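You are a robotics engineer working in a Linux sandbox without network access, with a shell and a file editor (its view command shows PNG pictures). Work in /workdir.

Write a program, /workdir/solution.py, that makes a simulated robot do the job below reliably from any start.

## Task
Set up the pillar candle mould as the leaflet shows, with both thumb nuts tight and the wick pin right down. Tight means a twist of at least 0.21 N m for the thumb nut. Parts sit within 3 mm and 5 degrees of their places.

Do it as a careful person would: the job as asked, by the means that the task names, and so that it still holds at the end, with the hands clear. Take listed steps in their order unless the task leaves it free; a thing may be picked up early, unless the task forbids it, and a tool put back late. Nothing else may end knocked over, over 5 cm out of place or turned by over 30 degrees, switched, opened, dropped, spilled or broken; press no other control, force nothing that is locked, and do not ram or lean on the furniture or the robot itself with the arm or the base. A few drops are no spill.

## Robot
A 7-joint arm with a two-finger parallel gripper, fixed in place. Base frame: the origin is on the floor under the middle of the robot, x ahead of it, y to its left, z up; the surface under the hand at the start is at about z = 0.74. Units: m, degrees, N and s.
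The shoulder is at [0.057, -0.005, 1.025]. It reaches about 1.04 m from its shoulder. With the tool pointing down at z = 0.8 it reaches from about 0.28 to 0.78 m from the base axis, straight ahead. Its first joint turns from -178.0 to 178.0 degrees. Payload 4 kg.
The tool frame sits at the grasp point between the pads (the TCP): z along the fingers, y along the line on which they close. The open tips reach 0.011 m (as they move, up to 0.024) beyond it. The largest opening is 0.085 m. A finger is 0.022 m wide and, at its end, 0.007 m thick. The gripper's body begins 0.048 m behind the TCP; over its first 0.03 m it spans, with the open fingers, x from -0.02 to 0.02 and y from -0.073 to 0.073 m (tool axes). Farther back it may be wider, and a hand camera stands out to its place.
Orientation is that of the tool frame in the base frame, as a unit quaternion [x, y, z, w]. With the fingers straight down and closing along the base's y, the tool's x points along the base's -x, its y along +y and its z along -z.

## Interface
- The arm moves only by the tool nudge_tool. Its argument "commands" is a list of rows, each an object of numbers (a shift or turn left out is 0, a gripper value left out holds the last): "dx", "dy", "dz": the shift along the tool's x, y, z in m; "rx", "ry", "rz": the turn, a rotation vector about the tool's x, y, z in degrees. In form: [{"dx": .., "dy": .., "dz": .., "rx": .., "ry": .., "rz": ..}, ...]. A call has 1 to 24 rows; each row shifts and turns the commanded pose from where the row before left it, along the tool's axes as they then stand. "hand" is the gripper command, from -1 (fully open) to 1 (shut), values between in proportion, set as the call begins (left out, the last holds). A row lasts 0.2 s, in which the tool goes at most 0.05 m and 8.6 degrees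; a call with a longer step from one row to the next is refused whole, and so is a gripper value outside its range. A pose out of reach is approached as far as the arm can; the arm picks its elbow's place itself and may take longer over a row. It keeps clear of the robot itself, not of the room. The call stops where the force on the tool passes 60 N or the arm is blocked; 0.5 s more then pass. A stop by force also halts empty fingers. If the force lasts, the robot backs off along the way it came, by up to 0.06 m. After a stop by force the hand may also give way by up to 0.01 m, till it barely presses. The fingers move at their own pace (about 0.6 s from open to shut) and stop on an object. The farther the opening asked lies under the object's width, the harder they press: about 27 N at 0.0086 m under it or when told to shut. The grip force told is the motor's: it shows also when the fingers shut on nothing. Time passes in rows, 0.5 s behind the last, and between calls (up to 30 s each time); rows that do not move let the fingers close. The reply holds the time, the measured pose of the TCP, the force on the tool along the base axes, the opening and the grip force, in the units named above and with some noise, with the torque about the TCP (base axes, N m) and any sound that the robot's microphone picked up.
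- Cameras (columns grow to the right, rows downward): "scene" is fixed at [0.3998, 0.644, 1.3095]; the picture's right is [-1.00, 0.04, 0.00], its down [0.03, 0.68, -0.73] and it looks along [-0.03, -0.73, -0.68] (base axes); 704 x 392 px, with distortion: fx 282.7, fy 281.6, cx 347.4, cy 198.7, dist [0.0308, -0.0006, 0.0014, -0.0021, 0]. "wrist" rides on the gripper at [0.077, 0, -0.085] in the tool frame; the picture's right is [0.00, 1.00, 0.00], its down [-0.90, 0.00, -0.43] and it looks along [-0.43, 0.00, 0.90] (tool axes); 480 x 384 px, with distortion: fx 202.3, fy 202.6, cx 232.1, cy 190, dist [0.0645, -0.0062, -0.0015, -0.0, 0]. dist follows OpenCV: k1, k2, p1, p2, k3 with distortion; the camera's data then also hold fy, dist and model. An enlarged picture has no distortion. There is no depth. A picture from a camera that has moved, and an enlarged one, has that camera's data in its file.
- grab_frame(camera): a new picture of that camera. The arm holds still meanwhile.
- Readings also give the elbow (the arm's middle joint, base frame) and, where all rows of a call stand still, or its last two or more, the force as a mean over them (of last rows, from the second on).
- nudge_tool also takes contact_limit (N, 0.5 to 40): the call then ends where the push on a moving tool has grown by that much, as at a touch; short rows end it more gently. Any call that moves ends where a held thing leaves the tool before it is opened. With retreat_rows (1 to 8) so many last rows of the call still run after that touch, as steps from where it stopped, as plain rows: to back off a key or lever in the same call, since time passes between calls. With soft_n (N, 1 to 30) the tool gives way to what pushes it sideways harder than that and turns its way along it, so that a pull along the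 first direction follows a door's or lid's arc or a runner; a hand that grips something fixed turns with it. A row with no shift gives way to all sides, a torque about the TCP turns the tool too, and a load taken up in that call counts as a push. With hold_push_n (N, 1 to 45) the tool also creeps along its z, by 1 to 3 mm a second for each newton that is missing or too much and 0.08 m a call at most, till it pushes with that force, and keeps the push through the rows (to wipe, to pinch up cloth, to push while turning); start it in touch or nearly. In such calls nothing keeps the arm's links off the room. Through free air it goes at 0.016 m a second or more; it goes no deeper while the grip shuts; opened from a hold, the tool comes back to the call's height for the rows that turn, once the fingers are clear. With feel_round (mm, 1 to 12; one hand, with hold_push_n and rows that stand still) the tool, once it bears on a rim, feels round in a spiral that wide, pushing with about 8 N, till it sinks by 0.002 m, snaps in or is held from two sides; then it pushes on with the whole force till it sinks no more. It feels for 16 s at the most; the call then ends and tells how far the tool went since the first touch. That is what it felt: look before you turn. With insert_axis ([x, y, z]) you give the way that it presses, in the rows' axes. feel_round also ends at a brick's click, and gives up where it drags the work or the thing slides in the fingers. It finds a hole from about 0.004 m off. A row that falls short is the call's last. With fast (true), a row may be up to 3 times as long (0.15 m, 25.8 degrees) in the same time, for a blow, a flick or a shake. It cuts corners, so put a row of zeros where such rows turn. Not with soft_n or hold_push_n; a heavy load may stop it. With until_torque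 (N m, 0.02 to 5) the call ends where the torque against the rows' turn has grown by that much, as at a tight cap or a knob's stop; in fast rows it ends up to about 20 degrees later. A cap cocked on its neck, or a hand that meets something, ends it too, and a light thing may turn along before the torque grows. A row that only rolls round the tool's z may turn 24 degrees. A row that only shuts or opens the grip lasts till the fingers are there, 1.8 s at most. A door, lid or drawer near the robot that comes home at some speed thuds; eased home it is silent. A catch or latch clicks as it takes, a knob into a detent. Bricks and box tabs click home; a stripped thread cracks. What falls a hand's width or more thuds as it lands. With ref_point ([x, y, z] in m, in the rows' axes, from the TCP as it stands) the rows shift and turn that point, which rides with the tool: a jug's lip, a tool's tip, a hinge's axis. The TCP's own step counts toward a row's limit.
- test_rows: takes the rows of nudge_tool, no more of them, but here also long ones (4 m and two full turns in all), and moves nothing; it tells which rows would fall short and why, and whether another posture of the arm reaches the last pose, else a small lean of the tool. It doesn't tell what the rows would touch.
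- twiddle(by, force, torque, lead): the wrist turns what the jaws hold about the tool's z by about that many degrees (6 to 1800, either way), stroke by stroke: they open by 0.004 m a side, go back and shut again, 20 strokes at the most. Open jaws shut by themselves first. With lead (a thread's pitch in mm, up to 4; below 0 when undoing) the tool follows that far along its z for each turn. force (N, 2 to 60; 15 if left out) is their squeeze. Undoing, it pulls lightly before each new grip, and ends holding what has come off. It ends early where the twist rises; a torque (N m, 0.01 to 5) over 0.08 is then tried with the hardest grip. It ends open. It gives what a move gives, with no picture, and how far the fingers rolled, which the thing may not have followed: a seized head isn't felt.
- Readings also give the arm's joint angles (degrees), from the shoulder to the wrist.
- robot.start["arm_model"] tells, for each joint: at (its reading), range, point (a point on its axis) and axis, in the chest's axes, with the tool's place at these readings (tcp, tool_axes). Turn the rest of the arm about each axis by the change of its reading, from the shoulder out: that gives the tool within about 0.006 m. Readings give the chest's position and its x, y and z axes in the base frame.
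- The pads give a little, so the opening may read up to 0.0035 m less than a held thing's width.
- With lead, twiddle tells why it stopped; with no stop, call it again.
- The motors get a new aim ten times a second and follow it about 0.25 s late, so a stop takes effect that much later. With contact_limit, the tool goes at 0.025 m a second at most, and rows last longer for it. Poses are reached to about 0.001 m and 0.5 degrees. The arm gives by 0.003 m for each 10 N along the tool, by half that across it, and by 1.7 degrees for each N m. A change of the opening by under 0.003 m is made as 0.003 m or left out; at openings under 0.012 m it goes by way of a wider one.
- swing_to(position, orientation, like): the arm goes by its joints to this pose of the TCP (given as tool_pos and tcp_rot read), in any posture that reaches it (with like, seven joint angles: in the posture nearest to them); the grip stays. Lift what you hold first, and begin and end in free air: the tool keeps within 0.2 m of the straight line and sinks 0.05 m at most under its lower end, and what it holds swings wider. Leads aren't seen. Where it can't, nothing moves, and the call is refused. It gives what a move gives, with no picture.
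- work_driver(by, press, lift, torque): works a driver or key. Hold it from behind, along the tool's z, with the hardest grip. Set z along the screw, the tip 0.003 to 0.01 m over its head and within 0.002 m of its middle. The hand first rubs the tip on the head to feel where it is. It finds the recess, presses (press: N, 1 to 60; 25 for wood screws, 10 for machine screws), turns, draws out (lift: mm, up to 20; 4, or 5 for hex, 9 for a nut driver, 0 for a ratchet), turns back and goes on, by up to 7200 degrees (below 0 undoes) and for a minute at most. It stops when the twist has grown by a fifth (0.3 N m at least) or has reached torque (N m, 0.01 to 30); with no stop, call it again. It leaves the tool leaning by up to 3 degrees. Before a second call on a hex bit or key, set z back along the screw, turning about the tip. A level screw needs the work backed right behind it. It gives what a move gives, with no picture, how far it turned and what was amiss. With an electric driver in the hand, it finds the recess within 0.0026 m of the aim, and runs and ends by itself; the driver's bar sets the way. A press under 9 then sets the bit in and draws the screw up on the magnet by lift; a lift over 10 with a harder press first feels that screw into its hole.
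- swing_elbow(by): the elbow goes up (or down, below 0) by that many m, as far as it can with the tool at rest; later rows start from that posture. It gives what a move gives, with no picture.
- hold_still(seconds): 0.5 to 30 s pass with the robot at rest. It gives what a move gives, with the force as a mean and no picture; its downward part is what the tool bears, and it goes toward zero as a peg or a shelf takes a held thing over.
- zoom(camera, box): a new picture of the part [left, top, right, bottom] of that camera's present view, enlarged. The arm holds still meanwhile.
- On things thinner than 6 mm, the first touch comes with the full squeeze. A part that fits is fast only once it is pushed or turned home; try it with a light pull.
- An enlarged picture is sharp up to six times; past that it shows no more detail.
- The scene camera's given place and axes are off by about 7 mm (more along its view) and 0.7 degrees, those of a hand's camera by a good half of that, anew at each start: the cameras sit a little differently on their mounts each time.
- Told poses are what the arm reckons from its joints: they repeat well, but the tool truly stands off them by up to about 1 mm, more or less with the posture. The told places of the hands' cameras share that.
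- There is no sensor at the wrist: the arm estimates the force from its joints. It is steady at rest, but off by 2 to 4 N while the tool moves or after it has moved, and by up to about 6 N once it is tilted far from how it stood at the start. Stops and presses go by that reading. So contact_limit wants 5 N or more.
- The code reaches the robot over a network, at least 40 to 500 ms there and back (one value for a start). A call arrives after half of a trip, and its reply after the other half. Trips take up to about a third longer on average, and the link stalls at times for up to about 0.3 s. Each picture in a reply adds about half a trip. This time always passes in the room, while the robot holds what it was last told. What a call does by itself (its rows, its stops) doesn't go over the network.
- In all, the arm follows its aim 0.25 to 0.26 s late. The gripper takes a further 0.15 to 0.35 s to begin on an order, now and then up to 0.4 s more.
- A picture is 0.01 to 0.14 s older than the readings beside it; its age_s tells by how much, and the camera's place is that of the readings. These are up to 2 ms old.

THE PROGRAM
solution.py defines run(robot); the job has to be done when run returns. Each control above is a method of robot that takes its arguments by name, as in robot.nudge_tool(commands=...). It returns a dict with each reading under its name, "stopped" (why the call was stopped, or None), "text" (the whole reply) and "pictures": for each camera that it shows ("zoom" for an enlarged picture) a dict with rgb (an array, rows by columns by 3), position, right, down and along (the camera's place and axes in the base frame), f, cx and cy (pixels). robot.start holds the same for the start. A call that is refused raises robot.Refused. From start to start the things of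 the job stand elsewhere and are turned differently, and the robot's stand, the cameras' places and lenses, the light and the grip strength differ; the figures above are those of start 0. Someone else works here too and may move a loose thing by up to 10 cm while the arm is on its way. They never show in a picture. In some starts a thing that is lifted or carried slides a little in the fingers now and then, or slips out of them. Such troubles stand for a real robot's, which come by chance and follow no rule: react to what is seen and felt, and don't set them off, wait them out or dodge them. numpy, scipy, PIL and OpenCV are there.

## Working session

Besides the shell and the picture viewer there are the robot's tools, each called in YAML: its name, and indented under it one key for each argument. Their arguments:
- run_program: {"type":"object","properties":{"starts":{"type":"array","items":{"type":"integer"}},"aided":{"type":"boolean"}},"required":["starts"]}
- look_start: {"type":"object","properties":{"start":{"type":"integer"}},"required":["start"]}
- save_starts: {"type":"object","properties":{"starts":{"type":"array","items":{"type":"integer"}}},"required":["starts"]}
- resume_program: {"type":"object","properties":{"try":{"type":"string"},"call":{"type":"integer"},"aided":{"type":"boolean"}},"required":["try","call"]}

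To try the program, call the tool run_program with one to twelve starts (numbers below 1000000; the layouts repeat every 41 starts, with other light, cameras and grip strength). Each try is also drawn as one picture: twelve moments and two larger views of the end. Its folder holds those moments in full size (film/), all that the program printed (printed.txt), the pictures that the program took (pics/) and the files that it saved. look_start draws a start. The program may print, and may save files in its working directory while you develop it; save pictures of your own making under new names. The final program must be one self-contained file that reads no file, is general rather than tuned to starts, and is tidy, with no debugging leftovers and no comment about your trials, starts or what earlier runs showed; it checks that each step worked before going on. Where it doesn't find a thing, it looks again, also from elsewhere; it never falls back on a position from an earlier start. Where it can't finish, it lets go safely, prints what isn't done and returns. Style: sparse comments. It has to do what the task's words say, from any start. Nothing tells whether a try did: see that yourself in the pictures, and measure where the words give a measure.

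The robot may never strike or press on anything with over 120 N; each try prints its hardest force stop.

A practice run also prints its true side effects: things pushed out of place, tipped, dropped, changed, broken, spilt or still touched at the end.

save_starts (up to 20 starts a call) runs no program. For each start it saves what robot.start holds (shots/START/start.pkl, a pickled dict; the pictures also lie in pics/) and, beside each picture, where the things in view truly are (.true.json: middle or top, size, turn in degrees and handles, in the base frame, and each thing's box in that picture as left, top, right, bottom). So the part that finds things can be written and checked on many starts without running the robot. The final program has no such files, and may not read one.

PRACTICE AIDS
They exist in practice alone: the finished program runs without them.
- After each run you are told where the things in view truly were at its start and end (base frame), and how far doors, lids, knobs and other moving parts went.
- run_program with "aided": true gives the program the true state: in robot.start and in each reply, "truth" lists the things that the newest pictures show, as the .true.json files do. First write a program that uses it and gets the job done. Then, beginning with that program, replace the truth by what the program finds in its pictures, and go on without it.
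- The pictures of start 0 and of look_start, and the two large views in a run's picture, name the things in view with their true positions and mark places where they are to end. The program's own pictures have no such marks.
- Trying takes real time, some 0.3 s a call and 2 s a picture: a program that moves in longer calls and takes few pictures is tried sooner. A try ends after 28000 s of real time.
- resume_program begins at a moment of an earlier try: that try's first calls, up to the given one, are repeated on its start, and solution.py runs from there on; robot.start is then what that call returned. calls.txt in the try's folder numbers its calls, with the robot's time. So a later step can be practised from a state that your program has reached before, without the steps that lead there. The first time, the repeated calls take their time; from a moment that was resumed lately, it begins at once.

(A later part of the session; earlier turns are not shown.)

```bash
cd /workdir && cat src/50_plan.py src/55_bench.py src/58_arm.py
```

```text
CARRY = TABLE + 0.158
REACH = 0.727


class Grasp:
    """The tool's pose in the axes of a part that rests so; the lowest corner of the fingertips is at the height of spot."""

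    def __init__(self, spot, yaw, tilt, width, play, depth, cost=0.0, rest=np.eye(4)):
        self.width, self.open = width, min(width + play, FULL_OPENING)
        self.cost, self.up = cost + abs(tilt) / 8, rest[2, :3]
        slant = np.radians(abs(tilt))
        lift = depth * np.cos(slant) + 0.011 * np.sin(slant)
        self.tool = (inv(rest) @ shift(*spot) @ shift(z=lift) @ turn('z', yaw) @ turn('x', 180) @ turn('y', tilt)
                     @ shift(z=depth - tip_reach(width)))


def grasps(shape):
    tilts = (0, -10, 10, -20, 20, -30, 30, -40, 40)
    if shape is HALF:
        return [Grasp((0.0258 * np.cos(np.radians(a)), 0.0258 * np.sin(np.radians(a)), 0.058), a + side, tilt, 0.005, 0.017, 0.01,
                      abs(abs(a) - 45) / 10) for a in (-65, -55, -45, -35, -15, 15, 35, 45, 55, 65) for side in (-90, 90) for tilt in tilts]
    if shape is CLIP:
        return [Grasp((0, y, z), side, tilt, 0.018, 0.014, depth, cost) for side in (-90, 90) for tilt in tilts + (-5, 5, -15, 15)
                for y, z, depth, cost in ((0.003, 0.044, 0.008, 0), (0.0075, 0.048, 0.005, 4))]
    if shape is BRIDGE:
        return ([Grasp((0, 0, 0.0025), 0, tilt, 0.022, 0.014, 0.004) for tilt in tilts[:5]]
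                + [Grasp((0, 0, 0.0128), yaw, tilt, 0.016, 0.014, 0.004, 4) for yaw in range(0, 180, 30) for tilt in tilts[:5]])
    if shape is FOOT:
        return [Grasp((0, 0, 0.0178), yaw, tilt, 0.065, 0.014, 0.004) for yaw in (-50, -35, -20, 20, 35, 50) for tilt in tilts[:7]]
    low, width, depth = {PLUG: (0.012, 0.048, 0.004), COLLAR: (0.0085, 0.057, 0.006), NUT: (0.005, 0.029, 0.006),
                         PIN: (0.111, 0.018, 0.008)}[shape]
    return [Grasp((0, 0, low), 0, tilt, width, 0.014, depth) for tilt in tilts]


def fallen_grasps(shape):
    usual = [side * tilt for side in (-1, 1) for tilt in (5, 18, 30, 38, 45, 52, 60)]
    return [Grasp(spot, yaw + 90 - 90 * side, side * tilt, width, 0.014, 0.005, 4 * index, rest)
            for rest, grips in shape.rests for index, (spot, width, yaw, tilts) in enumerate(grips)
            for side in (-1, 1) for tilt in tilts or usual]


def twins(shape, pose):
    """The poses in which a part looks and fits the same."""
    return [pose @ turn('z', a) for a in np.arange(0, 360, shape.period or (180 if lean(pose) > 45 else 15))]


def doubles(shape, pose):
    """The poses, at the same place and height, that can be taken for this one from afar."""
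    poses = [pose @ shift(*shape.middle()) @ R @ shift(*-shape.middle()) for R in shape.doubles]
    return [raised(T, lowest(shape, pose) - lowest(shape, T)) for T in poses]


def overbend(tool):
    """How far the wrist would be bent too far; a rolled hand draws the elbow aside, which bends it more."""
    return norm(bend(tool)) + abs(roll(tool)) / 16 - 112


def pulled_in(tool):
    """The pose moved towards the robot and straightened, if need be, till the arm reaches it."""
    arm = wrist(tool) - SHOULDER
    allowed = np.sqrt(max(REACH ** 2 - arm[2] ** 2, 0.01))
    tool = shift(*(arm[:2] * min(0.0, allowed / norm(arm[:2]) - 1))) @ tool
    excess = overbend(tool)
    if excess > 0:
        tool[:3, :3] = Rotation.from_rotvec(-0.7 * excess * bend(tool) / norm(bend(tool)), degrees=True).as_matrix() @ tool[:3, :3]
    return tool


def climb(tool, bottom):
    """Poses up from the tool's, till a point now at height bottom clears everything on the table."""
    rise = max(CARRY - bottom, 0.01)
    return [pulled_in(raised(tool, h)) for h in np.linspace(0, rise, int(rise / 0.02) + 2)[1:]]


def lowest(shape, pose):
    return apply(pose, shape.skin())[:, 2].min()


def gap(solids, cloud):
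    """The least distance between posed shapes and a cloud of points."""
    least = 0.05
    for shape, pose in solids:
        local = apply(inv(pose), cloud)
        extent = shape.skin()
        local = local[((local > extent.min(0) - 0.02) & (local < extent.max(0) + 0.02)).all(1)]
        least = min(least, shape.distance(local).min(initial=1))
    return least


def posture_cost(tool, spare=1):
    """What a pose costs the arm; spare scales the reserve that is kept from the arm's limits."""
    if (stretch(tool) > REACH - 0.005 * spare or abs(roll(tool)) > 155 - 5 * spare or overbend(tool) > -2 * spare
            or norm(wrist(tool)[:2] - SHOULDER[:2]) < 0.2 or tool[2, 2] > -0.45):
        return np.inf
    return 100 * max(0.0, stretch(tool) - 0.68) + max(0.0, abs(roll(tool)) - 100) / 25 + max(0.0, lean(tool) - 45) / 5


def access_cost(shape, pose, grasp, cloud, lift, spare=1):
    """What it costs to come from above to a part with this grasp and to leave again; inf if that can't be done.

    The part has to go straight up by lift before it is free; with a lift of 0 it is left where it is.
    """
    tool = pose @ grasp.tool
    cost = max(posture_cost(tool, spare), posture_cost(raised(tool, lift), spare))
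    if not np.isfinite(cost):
        return cost
    hands = [draw_hand(opening) for opening in (grasp.width, grasp.open)]
    if min(lowest(part, tool) for part in hands + [FITTINGS]) < TABLE + 0.0015 * spare:
        return np.inf
    near = cloud[norm(cloud[:, :2] - (tool[:2, 3] + wrist(tool)[:2]) / 2) < 0.25]
    way = climb(tool, lowest(shape, pose) if lift else lowest(hands[1], tool))
    room = min(gap([(hands[0], tool)], near), *(gap([(hands[1], T), (FITTINGS, T)], near) for T in [tool] + way))
    swept = gap([(shape, T @ inv(grasp.tool)) for T in way if lift and apart(T, tool) + angle_between(T, tool) * MM > MM], cloud)
    if room < 0.0015 * spare or swept < 0.003 * spare:
        return np.inf
    return cost + max(0.0, 0.008 - room) * 600


def best_access(shape, poses, grasp, cloud, lift, limit=np.inf, spare=1):
    """The cheapest of the poses to take or leave a part in with this grasp, as (cost, pose)."""
    best = limit, None
    for bound, pose in sorted(((posture_cost(T @ grasp.tool, spare), T) for T in poses), key=lambda entry: entry[0]):
        if bound >= best[0]:
            break
        cost = access_cost(shape, pose, grasp, cloud, lift, spare)
        if cost < best[0]:
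            best = cost, pose
    return best


def plan_touch(shape, pose, choices, cloud):
    """The best of the grasps for a part that stays in its place, made out for that very pose."""
    best = np.inf, None
    for grasp in sorted(choices, key=lambda g: g.cost):
        cost, twin = best_access(shape, twins(shape, pose), grasp, cloud, 0, best[0] - grasp.cost, 0.5)
        if twin is not None:
            grasp.tool = inv(pose) @ twin @ grasp.tool
            best = cost + grasp.cost, grasp
    if best[1] is None:
        raise Trouble(f'the hand cannot get at the {shape.name}')
    return best[1]


def plan_transfer(shape, start, goals, cloud, lifts):
    """The best grasp to bring a part to one of the goals, with the twins of start and goal that it is meant for."""
    best = np.inf, None
    for grasp in sorted(grasps(shape) if standing(start) else fallen_grasps(shape), key=lambda g: g.cost):
        sources = [T for T in twins(shape, start) if T[2, :3] @ grasp.up > 0.7]
        taking, source = best_access(shape, sources, grasp, cloud, lifts[0], best[0] - grasp.cost)
        if source is not None:
            leaving, goal = best_access(shape, goals, grasp, cloud, lifts[1], best[0] - grasp.cost - taking)
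            if goal is not None:
                best = grasp.cost + taking + leaving, (grasp, source, goal)
    note('plan', shape.name, best[0])  #DEV
    return best[1]
class Setback(Exception):
    """A step went wrong and can be tried again."""


class Trouble(Exception):
    """The job cannot go on."""


class Thing:
    """A part. Its seat is where it is fitted, in the foot's axes; a lost part keeps its last known pose."""

    def __init__(self, shape):
        self.shape, self.pose, self.seat = shape, None, None
        self.lost, self.fallen, self.finished, self.moves = True, False, False, 0

    def skin(self):
        return apply(self.pose, self.shape.skin())


class Bench:
    """What is known of the things on the table."""

    def __init__(self):
        self.things = [Thing(shape) for shape in (FOOT, PLUG, COLLAR, NUT, NUT, BLOCK, PIN, CLIP, CLIP, BRIDGE, HALF, HALF)]
        self.foot = self.things[0]
        self.leaflet = Thing(LEAFLET)
        self.ground = None

    def known(self, without=None):
        return [t for t in self.things if t is not without and not t.lost and (t.seat is None or not self.foot.lost)]

    def fitted(self, shape=None):
        return [t for t in self.things if t.seat is not None and shape in (None, t.shape)]

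    def loose(self, shape):
        return [t for t in self.things if t.seat is None and t.shape is shape]

    def around(self, thing):
        return [(t.shape, t.pose) for t in self.known(thing) if apart(t.pose, thing.pose) < 0.2]

    def neighbours(self, thing):
        """The things that stand close enough to be in the hand's way, the closest first."""
        tree = cKDTree(thing.skin()[:, :2])
        gaps = {t: tree.query(t.skin()[:, :2])[0].min() for t in self.known(thing)}
        return sorted((t for t in gaps if gaps[t] < (0.04 if t.skin()[:, 2].max() < TABLE + 0.03 else 0.1)), key=gaps.get)

    def cloud(self, without):
        return np.vstack([t.skin() if t.seat is None else apply(self.foot.pose @ t.seat, t.shape.skin())
                          for t in self.known(without) + [self.leaflet]])

    def put(self, thing, pose):
        """Notes where a thing is; what is fitted to the foot goes with it."""
        if thing is self.foot and thing.pose is not None:
            pose = min(twins(FOOT, pose), key=lambda T: angle_between(T, thing.pose))
            for part in self.fitted():
                part.pose = pose @ inv(thing.pose) @ part.pose
        thing.pose, thing.lost = raised(pose, max(0.0, TABLE - lowest(thing.shape, pose))), False

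    def taken(self, shape, pose):
        """Whether a known thing fills the room that a part would have at this pose."""
        skin = apply(pose, shape.skin())
        return any(gap([(t.shape, t.pose)], skin) < -0.003 or norm(t.skin().mean(0) - skin.mean(0)) < 0.012
                   for t in self.known())

    def free_spots(self, thing):
        """Clear places, among the places where parts have lain, that the arm reaches well; the best first."""
        hull = cv2.convexHull(self.ground)
        xs, ys = (np.arange(a, b, 0.02) for a, b in zip(self.ground.min(0), self.ground.max(0)))
        grid = np.array([p for p in itertools.product(xs, ys) if cv2.pointPolygonTest(hull, tuple(map(float, p)), True) > 0])
        room = cKDTree(self.cloud(thing)[:, :2]).query(grid)[0]
        merit = np.minimum(room, 0.1) - 0.3 * np.maximum(abs(norm(grid - SHOULDER[:2]) - 0.5) - 0.06, 0)
        spots = []
        for _ in range(3):
            spots.append(grid[merit.argmax()])
            merit[norm(grid - spots[-1]) < 0.06] = -np.inf
        return spots


class Arm:
    """Moves the tool to absolute poses, and keeps the newest readings and what the hand holds.

    The robot takes steps from its commanded pose and does not tell it, so aim keeps an estimate of that pose.
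    """

    def __init__(self, robot):
        self.robot = robot
        self.held = self.grasp = None
        self.read(robot.start)
        self.aim, self.samples = self.pose.copy(), 1

    def read(self, reply):
        self.pose = shift(*reply['tool_pos'])
        self.pose[:3, :3] = Rotation.from_quat(reply['tcp_rot']).as_matrix()
        self.opening = reply['gripper_width']
        self.force = np.array(reply['force'])  #DEV
        self.joints = reply['joint angles']
        if self.held:
            self.held.pose = self.pose @ inv(self.grasp.tool)
        return reply

    def send(self, name, **options):
        try:
            return self.read(getattr(self.robot, name)(**options))
        except self.robot.Refused as reason:
            self.aim, self.samples = self.pose.copy(), 1
            raise Setback(f'the robot refused a move: {reason}') from None

    def call(self, name, **options):
        """Runs a control after which the commanded pose is not known."""
        reply = self.send(name, **options)
        self.aim, self.samples = self.pose.copy(), 1
        return reply

    def side(self):
        return 1 if self.joints[6] > 0 else -1

    def path(self, start, goal, step, swing=8.4):
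        """Poses along a straight line, rolling the way round that the last joint allows."""
        first = roll(start)
        if abs(first) > 120 and first * self.joints[6] < 0:
            first -= 360 * np.sign(first)
        spin = roll(goal) - first + azimuth(wrist(goal)) - azimuth(wrist(start))
        if angle_between(start, goal) < 30 and abs(spin) > 180:
            spin = wrap(spin)
        rest = Rotation.from_matrix((turn('z', spin) @ start)[:3, :3].T @ goal[:3, :3]).as_rotvec()
        way = goal[:3, 3] - start[:3, 3]
        count = int(max(1, np.ceil(norm(way) / step), np.ceil((abs(spin) + np.degrees(norm(rest))) / swing)))
        poses = []
        for part in np.arange(1, count + 1) / count:
            T = turn('z', spin * part) @ start @ twists(np.r_[0, 0, 0, rest * part])[0]
            T[:3, 3] = start[:3, 3] + way * part
            poses.append(T)
        return poses

    def row(self, goal):
        """The step from the aim to a pose, rounded as the robot rounds it."""
        step = untwist(inv(self.aim) @ goal)
        step, spin = step[:3].round(4), np.degrees(step[3:]).round(2)
        self.aim = self.aim @ twists(np.r_[step, np.radians(spin)])[0]
        return dict(zip(('dx', 'dy', 'dz', 'rx', 'ry', 'rz'), np.r_[step, spin].tolist()))

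    def follow(self, poses, **options):
        """Runs through the poses; returns why it stopped, or None."""
        for first in range(0, len(poses), 24):
            rows = [self.row(T) for T in poses[first:first + 24]]
            reply = self.send('nudge_tool', commands=rows, **options)
            miss, stopped = untwist(inv(self.aim) @ self.pose), reply['stopped']
            if not stopped and (OUT_OF_REACH in reply['text'] or not options and (norm(miss[:3]) > 0.008 or norm(miss[3:]) > 0.05)):
                stopped = OUT_OF_REACH
            if stopped or 'hold_push_n' in options:
                self.aim, self.samples = self.pose.copy(), 1
            elif not options and first + 24 >= len(poses):
                self.samples = min(self.samples + 1, 6)
                self.aim = self.aim @ twists(miss / self.samples)[0]
            if self.held and self.opening < self.grasp.width / 2:
                self.held.lost, name, self.held = True, self.held.shape.name, None
                raise Setback(f'the {name} slipped out of the fingers')
            if stopped:
                note('stopped', stopped[:60], self.force)  #DEV
                return stopped
        return None

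    def move(self, *goals, step=0.048, **options):
        poses = []
        for goal in goals:
            poses += self.path(poses[-1] if poses else self.aim, goal, step)
        return self.follow(poses, **options)

    def bottom(self, tool):
        """The lowest point of the hand and its load with the tool at this pose."""
        load = [lowest(self.held.shape, tool @ inv(self.grasp.tool))] if self.held else []
        return min([lowest(draw_hand(self.opening), tool), lowest(FITTINGS, tool)] + load)

    def aloft(self, tool):
        return raised(tool, max(0.0, CARRY - self.bottom(tool)))

    def ascent(self, tool):
        bottom = self.bottom(tool)
        return climb(tool, bottom) if bottom < CARRY - 0.004 else []

    def route(self, goal):
        up, down = [self.aim] + self.ascent(self.aim), self.ascent(goal)[::-1] + [goal]
        corners = up + [self.aloft(T) for T in self.path(up[-1], down[0], 0.04, 7.5)[:-1]] + down
        return [pulled_in(T) for T in corners[1:]]

    def travel(self, goal):
        """Goes to a pose by way of a height that clears everything on the table."""
        stopped = self.move(*self.route(goal))
        if stopped == OUT_OF_REACH:
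            self.rise(0.06)
            self.unfold(pulled_in(raised(self.aloft(goal), 0.06)))
            stopped = self.move(*self.route(goal))
        if stopped:
            raise Setback(f'the arm was stopped on its way: {stopped}')

    def rise(self, beyond=0.0):
        self.move(*self.ascent(self.aim), step=0.021)
        if beyond:
            self.move(pulled_in(raised(self.aim, beyond)))

    def grip(self, opening):
        self.send('nudge_tool', commands=[{}], hand=float(np.clip(1 - 2 * opening / FULL_OPENING, -1, 1)))

    def release(self):
        self.held = None
        self.grip(self.grasp.open)

    def unfold(self, goal):
        """Swings to a pose with the elbow on top."""
        posture = [azimuth(wrist(goal)), 20, 0, 80, 0, 80, roll(goal)]
        self.call('swing_to', position=goal[:3, 3].tolist(), like=[float(q) for q in posture],
                  orientation=Rotation.from_matrix(goal[:3, :3]).as_quat().tolist())
```

```bash
cd /workdir && cat src/60_eyes.py
```

```text
AREA = (0.2, -0.42), (0.98, 0.62)
IN_BLOCK = shift(z=0.0062)
MATCH = 0.52
IN_VIEW = 50


class Eyes:
    """Finds and measures things with the wrist camera."""

    def __init__(self, robot, arm, bench):
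        self.robot, self.arm, self.bench = robot, arm, bench
        self.lens = robot.start['pictures']['wrist']
        u, _, vt = np.linalg.svd(np.array([self.lens[axis] for axis in ('right', 'down', 'along')]).T)
        self.camera = inv(arm.pose) @ np.vstack([np.c_[u @ vt, self.lens['position']], [0, 0, 0, 1]])

    def zoom(self, box):
        picture = self.robot.zoom(camera='wrist', box=[int(round(v)) for v in box])['pictures']['zoom']
        return View(picture, self.arm.pose, self.arm.opening, self.camera)

    def look(self, points, margin=0.005):
        """An enlarged picture of the points."""
        d = apply(inv(self.arm.pose @ self.camera), points)
        d[:, 2] = np.maximum(d[:, 2], 0.02)
        x = d[:, :2] / d[:, 2:]
        x = x * (1 + self.lens['dist'][0] * np.minimum((x * x).sum(1, keepdims=True), 3))
        size = np.array(self.lens['rgb'].shape[1::-1])
        pixels = np.clip(x * self.lens['f'] + [self.lens['cx'], self.lens['cy']], 0, size)
        extent = np.ptp(pixels, axis=0) + 2 * margin * self.lens['f'] / np.median(d[:, 2])
        half = size * np.clip((extent / size).max(), 1 / 6, 0.9) / 2
        middle = np.clip((pixels.min(0) + pixels.max(0)) / 2, half, size - half)
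        return self.zoom(np.r_[middle - half, middle + half])

    def fit(self, thing, span, views):
        pivot = level_frame(thing.shape, thing.pose)
        if not thing.shape.period and lean(thing.pose) < 5:
            span = (*span[:5], 0)
        if thing.shape is PIN and standing(thing.pose):
            span, pivot = (*span[:3], 3, 3, 0), thing.pose @ shift(z=0.12)
        fit = Fit(thing.shape, thing.pose, views, span, self.bench.around(thing), pivot)
        show(fit, 'see')  #DEV
        raised_span, leaning_span = (*span[:2], 2, *span[3:]), (*span[:2], 4, 12, 12, span[5])
        for freer_span, limit in ((raised_span, MATCH + 0.1), (leaning_span, MATCH * thing.fallen)):
            if fit.quality < limit and not span[2]:
                freer = Fit(thing.shape, thing.pose, views, freer_span, self.bench.around(thing), pivot)
                show(freer, 'freer')  #DEV
                fit = freer if freer.quality > fit.quality + 0.1 else fit
        return fit

    def fit_held(self, span, views):
        """Fits the held part about the pads; the axes are those of the tool without its tilt."""
        arm, thing = self.arm, self.arm.held
        tilt = np.degrees(np.arctan2(arm.pose[2, 0], -arm.pose[2, 2]))
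        pivot = arm.pose @ shift(z=tip_reach(arm.opening) - 0.008) @ turn('y', -tilt)
        dent = max(0.0, 1 - (arm.opening + MM) / arm.grasp.width) if thing.shape is PLUG else 0.0
        squash = np.diag([1 + dent / 4, 1 - dent, 1, 1])
        fit = Fit(thing.shape, thing.pose @ squash, views, span, self.bench.around(thing), pivot)
        show(fit, 'held')  #DEV
        fit.pose = fit.pose @ inv(squash)
        return fit

    def sight(self, thing, tool):
        """How many of a thing's edge points the camera would see with the tool at this pose."""
        view = View(self.lens, tool, self.arm.opening, self.camera)
        return len(visible_edges(thing.shape, thing.pose, view, self.bench.around(thing))[0])

    def face(self, thing):
        """Goes to where the camera sees most of a thing."""
        tools = [self.vantage(thing.skin().mean(0), side, 0.18, back) for side in range(-135, 136, 45) for back in (0, 0.05)]
        self.arm.travel(max(tools, key=lambda T: np.log(self.sight(thing, T) + 1) - abs(roll(T) - roll(self.arm.pose)) / 900))

    def measure(self, thing, span):
        """Takes a thing's pose from a new picture, or finds that it is no longer there or lies another way round."""
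        shape, views = thing.shape, [self.look(thing.skin(), (span[0] + 2) * MM)]
        fit = self.fit(thing, span, views)
        if thing.seat is None and fit.quality < 0.8 and shape.doubles:
            others = self.bench.around(thing)
            rival = max((Fit(shape, T, views, span, others, level_frame(shape, T)) for T in doubles(shape, thing.pose)),
                        key=lambda f: f.rated(fit))
            show(rival, 'rival')  #DEV
            if rival.rated(fit) > max(fit.quality, MATCH) + 0.08:
                self.bench.put(thing, rival.pose)
                raise Setback(f'the {shape.name} lies another way round')
        if fit.quality < MATCH:
            thing.lost = True
            raise Setback(f'the {shape.name} is not where it was')
        self.bench.put(thing, fit.pose)

    def glance(self, thing, span):
        """Measures a thing if it is in view."""
        if self.sight(thing, self.arm.pose) >= IN_VIEW:
            self.measure(thing, span)

    def inspect(self, thing, span):
        """Measures a thing, from elsewhere if it is not in view."""
        if self.sight(thing, self.arm.pose) < IN_VIEW:
            self.face(thing)
        self.measure(thing, span)

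    def vantage(self, point, side, height, back=0.0):
        """A tool pose from which the camera looks down at a point, leaning outwards if that is far."""
        for slant in range(0, 50, 5):
            tool = self.arm.aloft(shift(*point[:2], TABLE) @ turn('z', azimuth(point)) @ turn('y', -slant) @ turn('z', side)
                                  @ shift(back - 0.06, 0, height) @ turn('x', 180))
            if stretch(tool) < REACH - 0.01:
                break
        return pulled_in(tool)

    def wide_views(self):
        return [self.zoom((0, 10, 256, 215)), self.zoom((224, 10, 480, 215))]

    def sweep(self, radius, side):
        views = []
        for angle in side * np.arange(-42, 43, 14.0) + 12 - 6 * side:
            spot = SHOULDER[:2] + radius * np.array([np.cos(np.radians(angle)), np.sin(np.radians(angle))])
            self.arm.travel(pulled_in(self.arm.aloft(hand_down((*spot, TABLE + 0.28), angle + 90 * side))))
            views += self.wide_views()
        return views

    def circle(self, point):
        views = []
        for side in self.arm.side() * np.array([100, 0, -100]):
            self.arm.travel(self.vantage(point, side, 0.26, 0.03))
            views += self.wide_views()
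        return views

    def guesses(self, shape, plan, fallen):
        """Likely poses of a part, as (score, pose); a part that may have fallen can lie any way, also on the foot."""
        rests = [np.eye(4)] * (shape is not PIN) + [rest for rest, _ in shape.rests if fallen]
        poses = [entry for rest in rests for entry in plan.candidates(shape, rest)]
        foot, block = self.bench.foot, self.bench.loose(BLOCK)[0]
        if fallen and not foot.lost:
            poses += [(score, T) for rest in rests for score, T in plan.candidates(shape, rest, FOOT.levels[0])
                      if apart(T, foot.pose) < 0.09]
        poses = [(score, T) for score, T in poses if score > 0.1 and not self.bench.taken(shape, T)]
        return poses + [(1, block.pose @ IN_BLOCK)] if shape is PIN and not block.lost else poses

    def match(self, shape, guess, plan, span, pivot=None):
        views = [v for v in plan.views if v.shows(v.project(apply(guess, shape.skin())), -10).mean() > 0.2]
        others = [(t.shape, t.pose) for t in self.bench.known() if apart(t.pose, guess) < 0.2]
        fit = Fit(shape, guess, views, span, others, level_frame(shape, guess) if pivot is None else pivot)
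        note('match', shape.name, fit.quality, fit.count, fit.pose)  #DEV
        return fit

    def match_level(self, shape, guess, plan):
        if lean(guess) > 45:
            return self.match(shape, guess, plan, (5, 5, 1, 12 if shape is HALF else 0, 0, 10))
        if shape is PIN:
            return self.match(shape, guess, plan, (1, 1, 0, 3, 3, 0), guess)
        return self.match(shape, guess, plan, (5, 5, 0, 0, 0, 10 if shape.period else 0))

    def match_leaning(self, shape, guess, plan):
        """The best fit of a part that may lean on something, any way round a level guess."""
        frame = level_frame(shape, guess)
        starts = [frame @ turn('z', a) @ turn('x', 25) @ turn('z', -a) @ inv(frame) @ guess for a in range(0, 360, 60)]
        fits = [self.match(shape, raised(T, lowest(shape, guess) - lowest(shape, T)), plan, (8, 8, 5, 14, 14, 14))
                for T in starts + [guess]]
        return self.match(shape, max(fits, key=lambda fit: fit.quality).pose, plan, (3, 3, 3, 8, 8, 8))

    def recognise(self, thing, plan, fallen):
        """Takes the best match for a lost thing in a plan of the table, if there is one."""
        shape = thing.shape
        matches = [(score, self.match_level(shape, guess, plan)) for score, guess in self.guesses(shape, plan, fallen)]
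        if not matches:
            return
        score, found = max(matches, key=lambda m: np.sqrt(m[0]) * (m[1].quality - 0.45) * m[1].count * (m[1].quality > MATCH)
                           + m[0] * 1e-3)
        if fallen and shape.rests and not (shape is PIN and standing(found.pose)):
            leaning = self.match_leaning(shape, found.pose, plan)
            if leaning.quality > max(found.quality, MATCH) + 0.05 and abs(lean(leaning.pose) - lean(found.pose)) > 6:
                found = leaning
        if found.quality > MATCH + 0.06 * fallen:
            show(found, 'found')  #DEV
            thing.seat, thing.fallen, thing.finished = None, fallen, False
            self.bench.put(thing, found.pose if thing.pose is None or lean(found.pose) < 45 else
                           min(found.pose, found.pose @ shape.flip, key=lambda T: apart(T, thing.pose)))

    def recognise_all(self, views, area, fallen):
        plan = Plan(views, *area)
        for thing in self.bench.things:
            if thing.lost:
                self.recognise(thing, plan, fallen)
        return not any(thing.lost for thing in self.bench.things)

    def calibrate(self):
        """Finds how the camera really sits on the hand from pictures of the open fingertips; tells if it could."""
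        arm, points = self.arm, FINGERTIPS.points
        arm.grip(FULL_OPENING)
        views = [self.look(apply(arm.pose, points[side * points[:, 1] > 0]), 0.009) for side in (-1, 1)]
        for view in views:
            view.hand = FINGERTIPS
        seen = arm.pose
        for span in ((12, 12, 14, 0, 0, 0), (3, 3, 3, 2, 2, 2), (1, 1, 1, 1, 1, 1)):
            fit = Fit(FINGERTIPS, seen, views, span)
            seen = fit.pose
        note('calibration', fit.quality, inv(arm.pose) @ seen)  #DEV
        if fit.quality > 0.7:
            self.camera = inv(seen) @ arm.pose @ self.camera
        return fit.quality > 0.7

    def survey(self):
        side, calibrated = self.arm.side(), False
        for radius in (0.58, 0.45, 0.66):
            self.arm.unfold(hand_down((0.5, 0.1 - 0.35 * side, TABLE + 0.28), 60 * side))
            calibrated = calibrated or self.calibrate()
            views = self.sweep(radius, side)
            if calibrated and self.recognise_all(views, AREA, False):
                self.bench.leaflet.pose = Plan(views, *AREA).leaflet()
                self.bench.ground = np.float32([t.pose[:2, 3] for t in self.bench.things])
                return
            side = -side
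        raise Trouble('not found: ' + ', '.join(t.shape.name for t in self.bench.things if t.lost))

    def confirm(self, thing, views=None):
        """Looks whether a thing is still at its last place, and tells."""
        if views is None:
            self.face(thing)
            views = [self.look(thing.skin(), 0.008)]
        fit = self.fit(thing, (6, 6, 0, 0, 0, 6), views)
        thing.lost = fit.quality < MATCH + 0.08
        if not thing.lost:
            self.bench.put(thing, fit.pose)
        return not thing.lost

    def find_lost(self):
        """Looks for what is lost: at its last place, round that, then all over the table."""
        thing = next(t for t in self.bench.things if t.lost)
        if self.confirm(thing):
            return
        if thing.shape is PIN:
            self.confirm(self.bench.loose(BLOCK)[0])
        point = thing.skin().mean(0)
        views = self.circle(point)
        if thing.seat is not None and self.confirm(thing, views):
            return
        if self.recognise_all(views, (point[:2] - 0.22, point[:2] + 0.22), True):
            return
        for radius in (0.58, 0.45):
            if self.recognise_all(self.sweep(radius, self.arm.side()), AREA, True):
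                return
        raise Trouble('not found: ' + ', '.join(t.shape.name for t in self.bench.things if t.lost))
```

```bash
cd /workdir && cat src/70_job.py
```

```text
# Where each part goes, in the foot's axes (a nut: where its thread starts), in the leaflet's order.
SEATS = {
    PLUG: [shift(z=0.016)],
    HALF: [turn('z', a) @ shift(x=-0.0002, z=0.020) for a in (0, 180)],
    CLIP: [turn('z', a) @ shift(y=0.0402, z=0.016) for a in (0, 180)],
    COLLAR: [shift(z=0.0928)],
    BRIDGE: [shift(z=0.1137)],
    NUT: [shift(x=x, z=0.133) for x in (-0.06, 0.06)],
    PIN: [shift(z=0.0263)],
}
# How far over its seat a part first meets the work, and which fitted part it has to be lined up with.
ENTRY = {PLUG: 0.0105, HALF: 0.080, CLIP: 0.084, COLLAR: 0.0072, BRIDGE: 0.0263, NUT: 0.007, PIN: 0.1094}
GUIDE = {CLIP: HALF, COLLAR: HALF, PIN: BRIDGE}
# Spans for a held part that has sunk or swung between the pads.
SUNK, SWUNG = (0, 0.6, 4, 0.7, 1.2, 1.5), (7, 0.5, 10, 1, 20, 1)
PROBES = (0, 0), (1.1, 0), (-1.1, 0), (0, 1.4), (0, -1.4)
BRIDGE_TOP = 0.1257
BLOCK_DEPTH = 0.0333
PITCH = 1.25
TORQUES = 0.29, 0.29, 0.25, 0.225
SLACK = 0.0018
# How far from the shoulder these seats may lie: the hand has to stand upright over them, or nearly.
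SEAT_REACH = {NUT: 0.698, CLIP: 0.708}


def overreach(foot):
    return max(norm((foot @ seat)[:2, 3] - SHOULDER[:2]) - limit for shape, limit in SEAT_REACH.items() for seat in SEATS[shape])


def lift_of(shape, pose):
    """How far a part has to go straight up before it is free."""
    if not standing(pose):
        return 0.01
    if pose[2, 3] > TABLE + 0.012:
        return ENTRY[shape] + 0.003
    return BLOCK_DEPTH + 0.005 if shape is PIN else 0.01


class Job:
    def __init__(self, robot):
        self.robot, self.arm, self.bench = robot, Arm(robot), Bench()
        self.eyes = Eyes(robot, self.arm, self.bench)
        self.foot = self.bench.foot
        self.finishing = {PLUG: self.press, HALF: self.square, CLIP: self.square, NUT: self.tighten, PIN: self.press}

    # Taking and leaving

    def reach_for(self, thing, grasp, level=None):
        """Brings the open fingers round a part, looking on the way whether it is still there."""
        arm, eyes = self.arm, self.eyes
        arm.rise()
        arm.grip(grasp.open)
        arm.travel(pulled_in(arm.aloft(thing.pose @ grasp.tool)))
        eyes.glance(thing, (6, 6, 0, 0, 0, 6))
        tool = thing.pose @ grasp.tool
        hover = (level or thing.skin()[:, 2].max()) + 0.008 - arm.bottom(tool)
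        arm.move(*[T for T in arm.ascent(tool)[::-1] if T[2, 3] > tool[2, 3] + hover], pulled_in(raised(tool, hover)))
        eyes.glance(thing, (3, 3, 0, 0, 0, 3))
        tool = thing.pose @ grasp.tool
        arm.move(pulled_in(raised(tool, hover - 0.005)))
        arm.move(raised(tool, 0.0008), step=0.003, contact_limit=8)
        note('down', arm.pose[:3, 3] - tool[:3, 3], arm.force)  #DEV
        if norm(arm.pose[:3, 3] - tool[:3, 3]) > 0.003:
            raise Setback(f'the fingers did not get round the {thing.shape.name}')

    def take_hold(self, thing, grasp, level=None):
        arm = self.arm
        self.reach_for(thing, grasp, level)
        arm.grasp = copy.copy(grasp)
        arm.grip(0)
        note('grip', arm.opening, arm.force)  #DEV
        if abs(arm.opening - grasp.width) > 0.0045:
            thing.lost = True
            arm.release()
            raise Setback(f'the fingers missed the {thing.shape.name}')
        arm.held, arm.grasp.tool, thing.fallen = thing, inv(thing.pose) @ arm.pose, False

    def measure_hold(self, *spans):
        """Finds how the part lies in the fingers, and tells if it could.

        One picture tells depth poorly, so a freer fit counts only where it is clearly better.
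        """
        arm, thing = self.arm, self.arm.held
        views = [self.eyes.look(thing.skin(), 0.012)]
        first, *freer = (self.eyes.fit_held(span, views) for span in spans or (SUNK, SWUNG))
        best = max([first] + [fit for fit in freer if fit.rated(first) > first.quality + 0.1], key=lambda fit: fit.rated(first))
        if best.quality < MATCH:
            fits = [self.eyes.fit_held(span, views) for span in ((4, 3, 4, 3, 4, 20), (12, 1, 16, 0, 40, 0), (8, 3, 10, 10, 25, 12))]
            best = max([best] + [fit for fit in fits if fit.rated(first) > best.quality + 0.1], key=lambda fit: fit.rated(first))
        if best.quality > 0.42:
            thing.pose, arm.grasp.tool = best.pose, inv(best.pose) @ arm.pose
        return best.quality > 0.42

    def pick(self, thing, plan):
        arm = self.arm
        grasp, thing.pose, _ = plan
        self.take_hold(thing, grasp)
        sway = 4 if lean(thing.pose) > 3 else 2 if thing.shape is PIN else 0
        if self.eyes.sight(thing, arm.pose) >= IN_VIEW and not self.measure_hold((2, 2, 0, sway, sway, 4)):
            thing.lost = True
            arm.release()
            raise Setback(f'the {thing.shape.name} is not gripped as planned')
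        arm.move(raised(arm.aim, lift_of(thing.shape, thing.pose)), step=0.01)

    def places(self, thing, upright):
        """Clear poses to leave a part in, standing or lying."""
        shape = thing.shape
        if upright and shape is PIN:
            return twins(PIN, self.bench.loose(BLOCK)[0].pose @ IN_BLOCK)
        rests = [np.eye(4)] if upright else [T for rest, _ in shape.rests if lean(rest) > 45 for T in twins(shape, rest)]
        return [shift(*spot, TABLE) @ turn('z', a) @ rest
                for spot in self.bench.free_spots(thing) for a in range(0, 360, 30) for rest in rests]

    def plan_move(self, thing, pose, goals):
        lifts = [lift_of(thing.shape, T) for T in [pose] + goals[:1]]
        return goals and plan_transfer(thing.shape, pose, goals, self.bench.cloud(thing), lifts)

    def choose_place(self, thing):
        """Where to leave the held part: upright if that can be done, and so that the next move can be made from there."""
        shape, cloud = thing.shape, self.bench.cloud(thing)
        for upright in (True, False):
            options = [(access_cost(shape, T, self.arm.grasp, cloud, lift_of(shape, T), 0.5), T) for T in self.places(thing, upright)]
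            poses = [T for cost, T in sorted(options, key=lambda option: option[0]) if cost < np.inf]
            onward = self.seat_poses(shape) if upright else self.places(thing, True)
            if poses:
                return next((T for T in poses[:12] if self.plan_move(thing, T, onward)), poses[0])
        raise Trouble(f'there is no room to set the {shape.name} down')

    def set_down(self):
        arm, thing = self.arm, self.arm.held
        arm.rise()
        pose = self.choose_place(thing)
        lift = lift_of(thing.shape, pose)
        arm.travel(pulled_in(raised(pose, lift + 0.025) @ arm.grasp.tool))
        known = self.measure_hold()
        if known and thing.shape is PIN and standing(pose):
            block = self.bench.loose(BLOCK)[0]
            self.eyes.glance(block, (4, 4, 0, 0, 0, 4))
            pose[:2, 3] = block.pose[:2, 3]
            if not self.push_home(pose, BLOCK_DEPTH):
                raise Setback('the pin does not go into its block')
        else:
            arm.move(raised(pose, 0.008 if known else 0.03) @ arm.grasp.tool)
            arm.move(raised(pose, -0.004 if known else -0.015) @ arm.grasp.tool, step=0.002, contact_limit=6)
            note('set down', inv(pose) @ thing.pose, arm.force)  #DEV
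        arm.release()
        thing.pose, thing.lost = pose, not known
        arm.move(pulled_in(raised(arm.aim, 0.03)), step=0.01)
        arm.rise()

    def move_aside(self, things):
        """Takes the first of the things that can be gripped to a clear place, and stands it up if it has fallen."""
        for thing in things:
            if thing.shape in (FOOT, BLOCK) or thing.seat is not None or thing.shape is PIN and standing(thing.pose):
                continue
            for upright in (True,) if standing(thing.pose) else (True, False):
                plan = thing.moves < 8 and self.plan_move(thing, thing.pose, self.places(thing, upright))
                if plan:
                    thing.moves += 1
                    self.pick(thing, plan)
                    self.set_down()
                    return
        raise Trouble(f'the {things[0].shape.name} cannot be gripped where it is')

    def plan_slide(self):
        """The least shift of the foot that brings all seats within reach, and the things in its way."""
        foot = self.foot
        others = [(t, t.skin()) for t in self.bench.known(foot) + [self.bench.leaflet] if t.seat is None]
        options = []
        for dx, dy, a in itertools.product(np.arange(-0.12, 0.02, 0.004), np.arange(-0.04, 0.041, 0.01), range(-20, 21, 5)):
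            way = apply(turn('z', azimuth(foot.pose[:3, 3])), np.array([dx, dy, 0]))
            goal = shift(*way) @ foot.pose @ turn('z', a)
            if overreach(goal) < -0.005:
                options.append((norm(way) + abs(a) * MM + (norm(way) > 0.042), goal))
        best = np.inf, None, None
        for cost, goal in sorted(options, key=lambda option: option[0]):
            if cost < best[0]:
                blocking = [t for t, skin in others if gap([(FOOT, goal)], skin) < 0.008]
                cost += sum(np.inf if t.shape in (BLOCK, PIN, LEAFLET) else 0.03 for t in blocking)
                best = min(best, (cost, goal, blocking), key=lambda option: option[0])
        if best[1] is None:
            raise Trouble('the foot is out of reach and there is no room to slide it')
        note('slide foot', best[1][:3, 3] - foot.pose[:3, 3], heading(inv(foot.pose) @ best[1]), [t.shape.name for t in best[2]])  #DEV
        return best[1:]

    def bring_foot_in(self):
        arm, foot = self.arm, self.foot
        goal, blocking = self.plan_slide()
        if blocking:
            self.move_aside(blocking)
            return
        studs = foot.skin()[foot.skin()[:, 2] > TABLE + 0.03]
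        self.take_hold(foot, plan_touch(FOOT, foot.pose, grasps(FOOT), np.vstack([self.bench.cloud(foot), studs])), TABLE + 0.026)
        way = goal[:3, 3] - foot.pose[:3, 3]
        arm.move(shift(*way / (norm(way) + MM) * 0.002) @ goal @ inv(foot.pose) @ arm.pose, step=0.002, contact_limit=30)
        arm.move(arm.pose)
        arm.release()
        foot.pose = shift(*foot.pose[:2, 3], TABLE) @ turn('z', heading(foot.pose))
        arm.rise()
        self.eyes.inspect(foot, (6, 6, 0, 0, 0, 4))

    # Fitting

    def free_seats(self, shape):
        return [S for S in SEATS[shape]
                if not any(apart(S, t.seat) < 0.01 and (shape is not HALF or angle_between(S, t.seat) < 90)
                           for t in self.bench.fitted(shape))]

    def target(self, shape, seat):
        """A seat's pose, shifted to meet the parts that guide to it as they really stand."""
        goal = self.foot.pose @ seat
        mouth = raised(goal, ENTRY[shape])[:3, 3]
        offsets = [apply(t.pose @ inv(self.foot.pose @ t.seat), mouth) - mouth
                   for t in self.bench.fitted(GUIDE.get(shape, FOOT))]
        return shift(*np.mean(offsets, 0)[:2]) @ goal if offsets else goal

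    def measure_work(self, shape):
        self.eyes.glance(self.foot, (4, 4, 0, 0, 0, 2))
        guides = self.bench.fitted(GUIDE.get(shape, FOOT))
        if guides:
            points = np.vstack([t.skin() for t in guides])
            views = [self.eyes.look(points[points[:, 2] > points[:, 2].max() - 0.012])]
            for guide in guides:
                guide.pose = self.foot.pose @ guide.seat
            for guide in guides:
                fit = self.eyes.fit(guide, (1.5, 1.5, 0, 0, 0, 2), views)
                if fit.quality > MATCH:
                    guide.pose = fit.pose

    def push_home(self, goal, height):
        """Lowers the held part into its seat from a height, trying a little to each side where it catches."""
        arm, shape = self.arm, self.arm.held.shape
        mouth = height
        for x, y in PROBES:
            tool = goal @ shift(x * MM, y * MM) @ arm.grasp.tool
            arm.move(raised(tool, height + 0.003), step=0.004)
            for force in (7, 16):
                arm.move(raised(tool, -0.003), step=0.002, contact_limit=force)
                height = arm.pose[2, 3] - tool[2, 3]
                note('in', x, y, force, inv(goal)[:3, :3] @ (arm.pose[:3, 3] - tool[:3, 3]), arm.force)  #DEV
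                if height < 0.0018 or height > mouth - 0.004 or shape is PLUG:
                    break
            if height < (0.0045 if shape is CLIP else 0.0033):
                return True
            arm.move(raised(tool, height + 0.003), step=0.004)
        return False

    def lower_half(self, goal):
        """Takes a half down beside the plug and the other half, then in."""
        aside = goal @ shift(x=0.0027) @ self.arm.grasp.tool
        self.arm.move(raised(aside, ENTRY[HALF] + 0.003))
        return not self.arm.move(raised(aside, 0.013), step=0.004, contact_limit=8) and self.push_home(goal, 0.006)

    def insert(self, thing, seat):
        arm, shape = self.arm, thing.shape
        for _ in range(2):
            if not self.measure_hold():
                return False
            self.measure_work(shape)
            if access_cost(shape, self.foot.pose @ seat, arm.grasp, self.bench.cloud(thing), ENTRY[shape] + 0.003, 0) == np.inf:
                return False
            over = raised(self.target(shape, seat), ENTRY[shape] + 0.009) @ arm.grasp.tool
            arm.move(*[T for T in arm.ascent(over)[::-1] if T[2, 3] < arm.aim[2, 3] + 0.005], pulled_in(over))
            if not self.measure_hold():
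                return False
            goal = self.target(shape, seat)
            if self.lower_half(goal) if shape is HALF else self.push_home(goal, ENTRY[shape]):
                return True
            arm.move(raised(arm.aim, over[2, 3] - 0.006 - arm.aim[2, 3]), step=0.004)
            arm.rise()
        return False

    def check_seat(self, thing, seat):
        """Looks whether a part that was let go sits in its place."""
        thing.pose = self.foot.pose @ seat
        thing.seat = seat
        self.eyes.inspect(thing, (3, 3, 3 if thing.shape in (PLUG, PIN, NUT) else 0, 0, 0, 4))
        note('seated', thing.shape.name, inv(self.foot.pose @ seat) @ thing.pose)  #DEV
        if apart(thing.pose, self.foot.pose @ seat) > 0.004:
            thing.seat = None
            raise Setback(f'the {thing.shape.name} is not in its seat')

    def seat_poses(self, shape):
        return [T for S in self.free_seats(shape) for T in twins(shape, self.foot.pose @ S)]

    def fetch(self, shape):
        """Picks up a part so that it can be fitted, or else makes that easier."""
        things = sorted(self.bench.loose(shape), key=lambda t: (standing(t.pose), -apart(t.pose, shift(*SHOULDER))))
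        for thing in things if standing(things[0].pose) else ():
            plan = self.plan_move(thing, thing.pose, self.seat_poses(shape))
            if plan:
                self.pick(thing, plan)
                return
        self.move_aside(things[:1 + standing(things[0].pose)] + self.bench.neighbours(things[0]))

    def fit_held(self):
        arm, thing, shape = self.arm, self.arm.held, self.arm.held.shape
        _, goal = best_access(shape, self.seat_poses(shape), arm.grasp, self.bench.cloud(thing), ENTRY[shape] + 0.003, spare=0.6)
        if goal is None:
            self.set_down()
            return
        seat = inv(self.foot.pose) @ goal
        arm.travel(pulled_in(arm.aloft(goal @ arm.grasp.tool)))
        if not self.insert(thing, seat):
            self.set_down()
            raise Setback(f'the {shape.name} does not go into its seat')
        if shape is NUT and lean(arm.pose) < 2:
            arm.held, thing.seat = None, seat
            return
        arm.release()
        arm.move(pulled_in(raised(arm.aim, 0.04)), step=0.01)
        self.check_seat(thing, seat)

    # Finishing a fitted part

    def press(self, thing):
        """Presses on the top of the plug or the pin with the fingertips, which also tells how high it stands."""
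        arm, shape = self.arm, thing.shape
        top = np.array([0, 0, shape.levels[-1]])
        home = self.foot.pose @ thing.seat
        home[:2, 3] = apply(thing.pose, top)[:2]
        opening = 0.02 if shape is PLUG else 0.0
        tool = home @ plan_touch(shape, home, [Grasp(top, 0, tilt, opening, 0, 0) for tilt in (0, -8, 8, -16, 16)],
                                 self.bench.cloud(thing)).tool
        arm.travel(raised(tool, 0.016))
        arm.grip(opening)
        arm.move(raised(tool, 0.008))
        for options in ({'contact_limit': 25}, {'contact_limit': 40}, {'hold_push_n': 45}):
            if 'contact_limit' in options:
                arm.move(raised(tool, -0.016), step=0.001, **options)
            else:
                arm.follow([arm.aim] * 12, **options)
            proud = arm.pose[2, 3] - tool[2, 3]
            note('pressed', proud * 1000, arm.force)  #DEV
            arm.move(raised(tool, max(proud, 0) + 0.002), step=0.004)
            if proud < -0.0004:
                break
        arm.move(raised(tool, 0.016))
        if proud > 0.001:
            raise Setback(f'the {shape.name} is not right down')

    def misfit(self, thing):
        """Looks from above how far a fitted part is shifted or turned, as a share of what is allowed."""
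        thing.pose = self.foot.pose @ thing.seat
        self.eyes.inspect(thing, (3, 3, 0, 0, 0, 7))
        error = inv(self.foot.pose @ thing.seat) @ thing.pose
        note('misfit', thing.shape.name, error)  #DEV
        return max(norm(error[:2, 3]) / 0.003, abs(heading(error)) / 5)

    def view_work(self):
        side = np.clip(roll(self.arm.pose), -130, 130)
        self.arm.travel(self.eyes.vantage(self.foot.pose[:3, 3], side, 0.18))
        self.eyes.measure(self.foot, (4, 4, 0, 0, 0, 2))

    def square(self, thing):
        """Sets a half or a clip right in its place, where it has some play."""
        arm = self.arm
        for limit in (0.45, 0.6, 0.9):
            self.view_work()
            if self.misfit(thing) < limit:
                return
            grasp = plan_touch(thing.shape, thing.pose, grasps(thing.shape), self.bench.cloud(thing))
            self.take_hold(thing, grasp)
            goal = self.foot.pose @ thing.seat @ grasp.tool
            arm.move(raised(goal, arm.pose[2, 3] - goal[2, 3]), step=0.001, contact_limit=10)
            arm.release()
            thing.pose = self.foot.pose @ thing.seat
        self.view_work()
        if self.misfit(thing) > 1:
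            print(f'A {thing.shape.name} stays askew.')

    def slack(self, nut):
        """How far a nut stands over the bridge."""
        return nut.pose[2, 3] - self.foot.pose[2, 3] - BRIDGE_TOP

    def twiddle(self, nut, **options):
        arm = self.arm
        if apart(arm.pose, nut.pose) > 0.003 or arm.pose[2, 3] > nut.pose[2, 3] + 0.033 or lean(arm.pose) > 2:
            self.reach_for(nut, plan_touch(NUT, nut.pose, grasps(NUT)[:1], self.bench.cloud(nut)))
        reply = arm.call('twiddle', lead=PITCH, **options)
        nut.pose = raised(nut.pose, -min(reply['fingers rolled'] / 360 * PITCH * MM, self.slack(nut)))
        self.eyes.measure(nut, (2, 2, 5, 0, 0, 0))
        note('twiddle', options, reply['stopped'], reply['fingers rolled'], reply['strokes'], 'slack', self.slack(nut) * 1000, arm.pose[:3, 3] - nut.pose[:3, 3])  #DEV
        return reply

    def run_down(self, nut):
        """Spins a nut down to just over the bridge, which would rock on the collar if one side were pressed."""
        left = (nut.seat[2, 3] - BRIDGE_TOP) / MM / PITCH * 360
        for _ in range(8):
            reply = self.twiddle(nut, by=min(1800, left, max(60, (self.slack(nut) / MM + 1) / PITCH * 360)))
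            left -= reply['fingers rolled']
            if left < 30 or reply['stopped'] or self.slack(nut) < 0:
                if self.slack(nut) < SLACK:
                    return
                left = (self.slack(nut) / MM - 0.8) / PITCH * 360
        raise Trouble('a thumb nut does not run down its stud')

    def tighten(self, nut):
        for torque in TORQUES:
            if 'torque asked for' in (self.twiddle(nut, by=720, torque=torque)['stopped'] or ''):
                break
        else:
            raise Trouble('a thumb nut does not get tight')
        if self.slack(nut) > SLACK + 0.0007:
            raise Trouble('a thumb nut is stuck short of the bridge')

    # The whole

    def next_step(self):
        """Does the next thing that is due; tells if there was one."""
        bench = self.bench
        high_nuts = [t for t in bench.fitted(NUT) if not t.finished and self.slack(t) > SLACK]
        if bench.ground is None:
            self.eyes.survey()
        elif any(t.lost for t in bench.things):
            self.eyes.find_lost()
        elif overreach(self.foot.pose) > 0 and not bench.fitted() and not self.arm.held:
            self.bring_foot_in()
        elif high_nuts:
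            self.run_down(high_nuts[0])
        else:
            return self.follow_leaflet()
        return True

    def follow_leaflet(self):
        held = self.arm.held
        for shape in SEATS:
            due = [t for t in self.bench.fitted(shape) if shape in self.finishing and not t.finished]
            if held and held.shape is shape:
                self.fit_held()
            elif held and (due or self.bench.loose(shape)):
                self.set_down()
            elif self.bench.loose(shape):
                self.fetch(shape)
            elif due:
                thing = min(due, key=lambda t: apart(t.pose, self.arm.pose))
                self.finishing[shape](thing)
                thing.finished = True
            else:
                continue
            return True
        return False

    def assemble(self):
        setbacks = []
        for _ in range(120):
            checkpoint(self)  #DEV
            try:
                if not self.next_step():
                    return
            except Setback as setback:
                note('SETBACK', setback)  #DEV
                setbacks.append(str(setback))
                if setbacks.count(setbacks[-1]) > 6:
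                    raise Trouble(setback) from None
                print(f'Trying again: {setback}.')
        raise Trouble('the steps make no headway')

    def undone(self):
        """The parts that are not fitted or not finished."""
        return [t.shape.name for t in self.bench.things
                if t.shape in SEATS and (t.seat is None or t.lost or t.shape in self.finishing and not t.finished)]

    def withdraw(self):
        """Leaves what the hand holds on the table and takes the hand clear."""
        for _ in range(3):
            try:
                if self.arm.held:
                    self.set_down()
                self.arm.rise(0.06)
                return
            except (Setback, Trouble) as reason:
                print(f'While withdrawing: {reason}.')


def run(robot):
    job = Job(robot)
    restore(job)  #DEV
    try:
        job.assemble()
        print('The mould is set up.')
    except Trouble as trouble:
        print(f'Stopped: {trouble}. Not done: {", ".join(job.undone())}.')
    job.withdraw()
```

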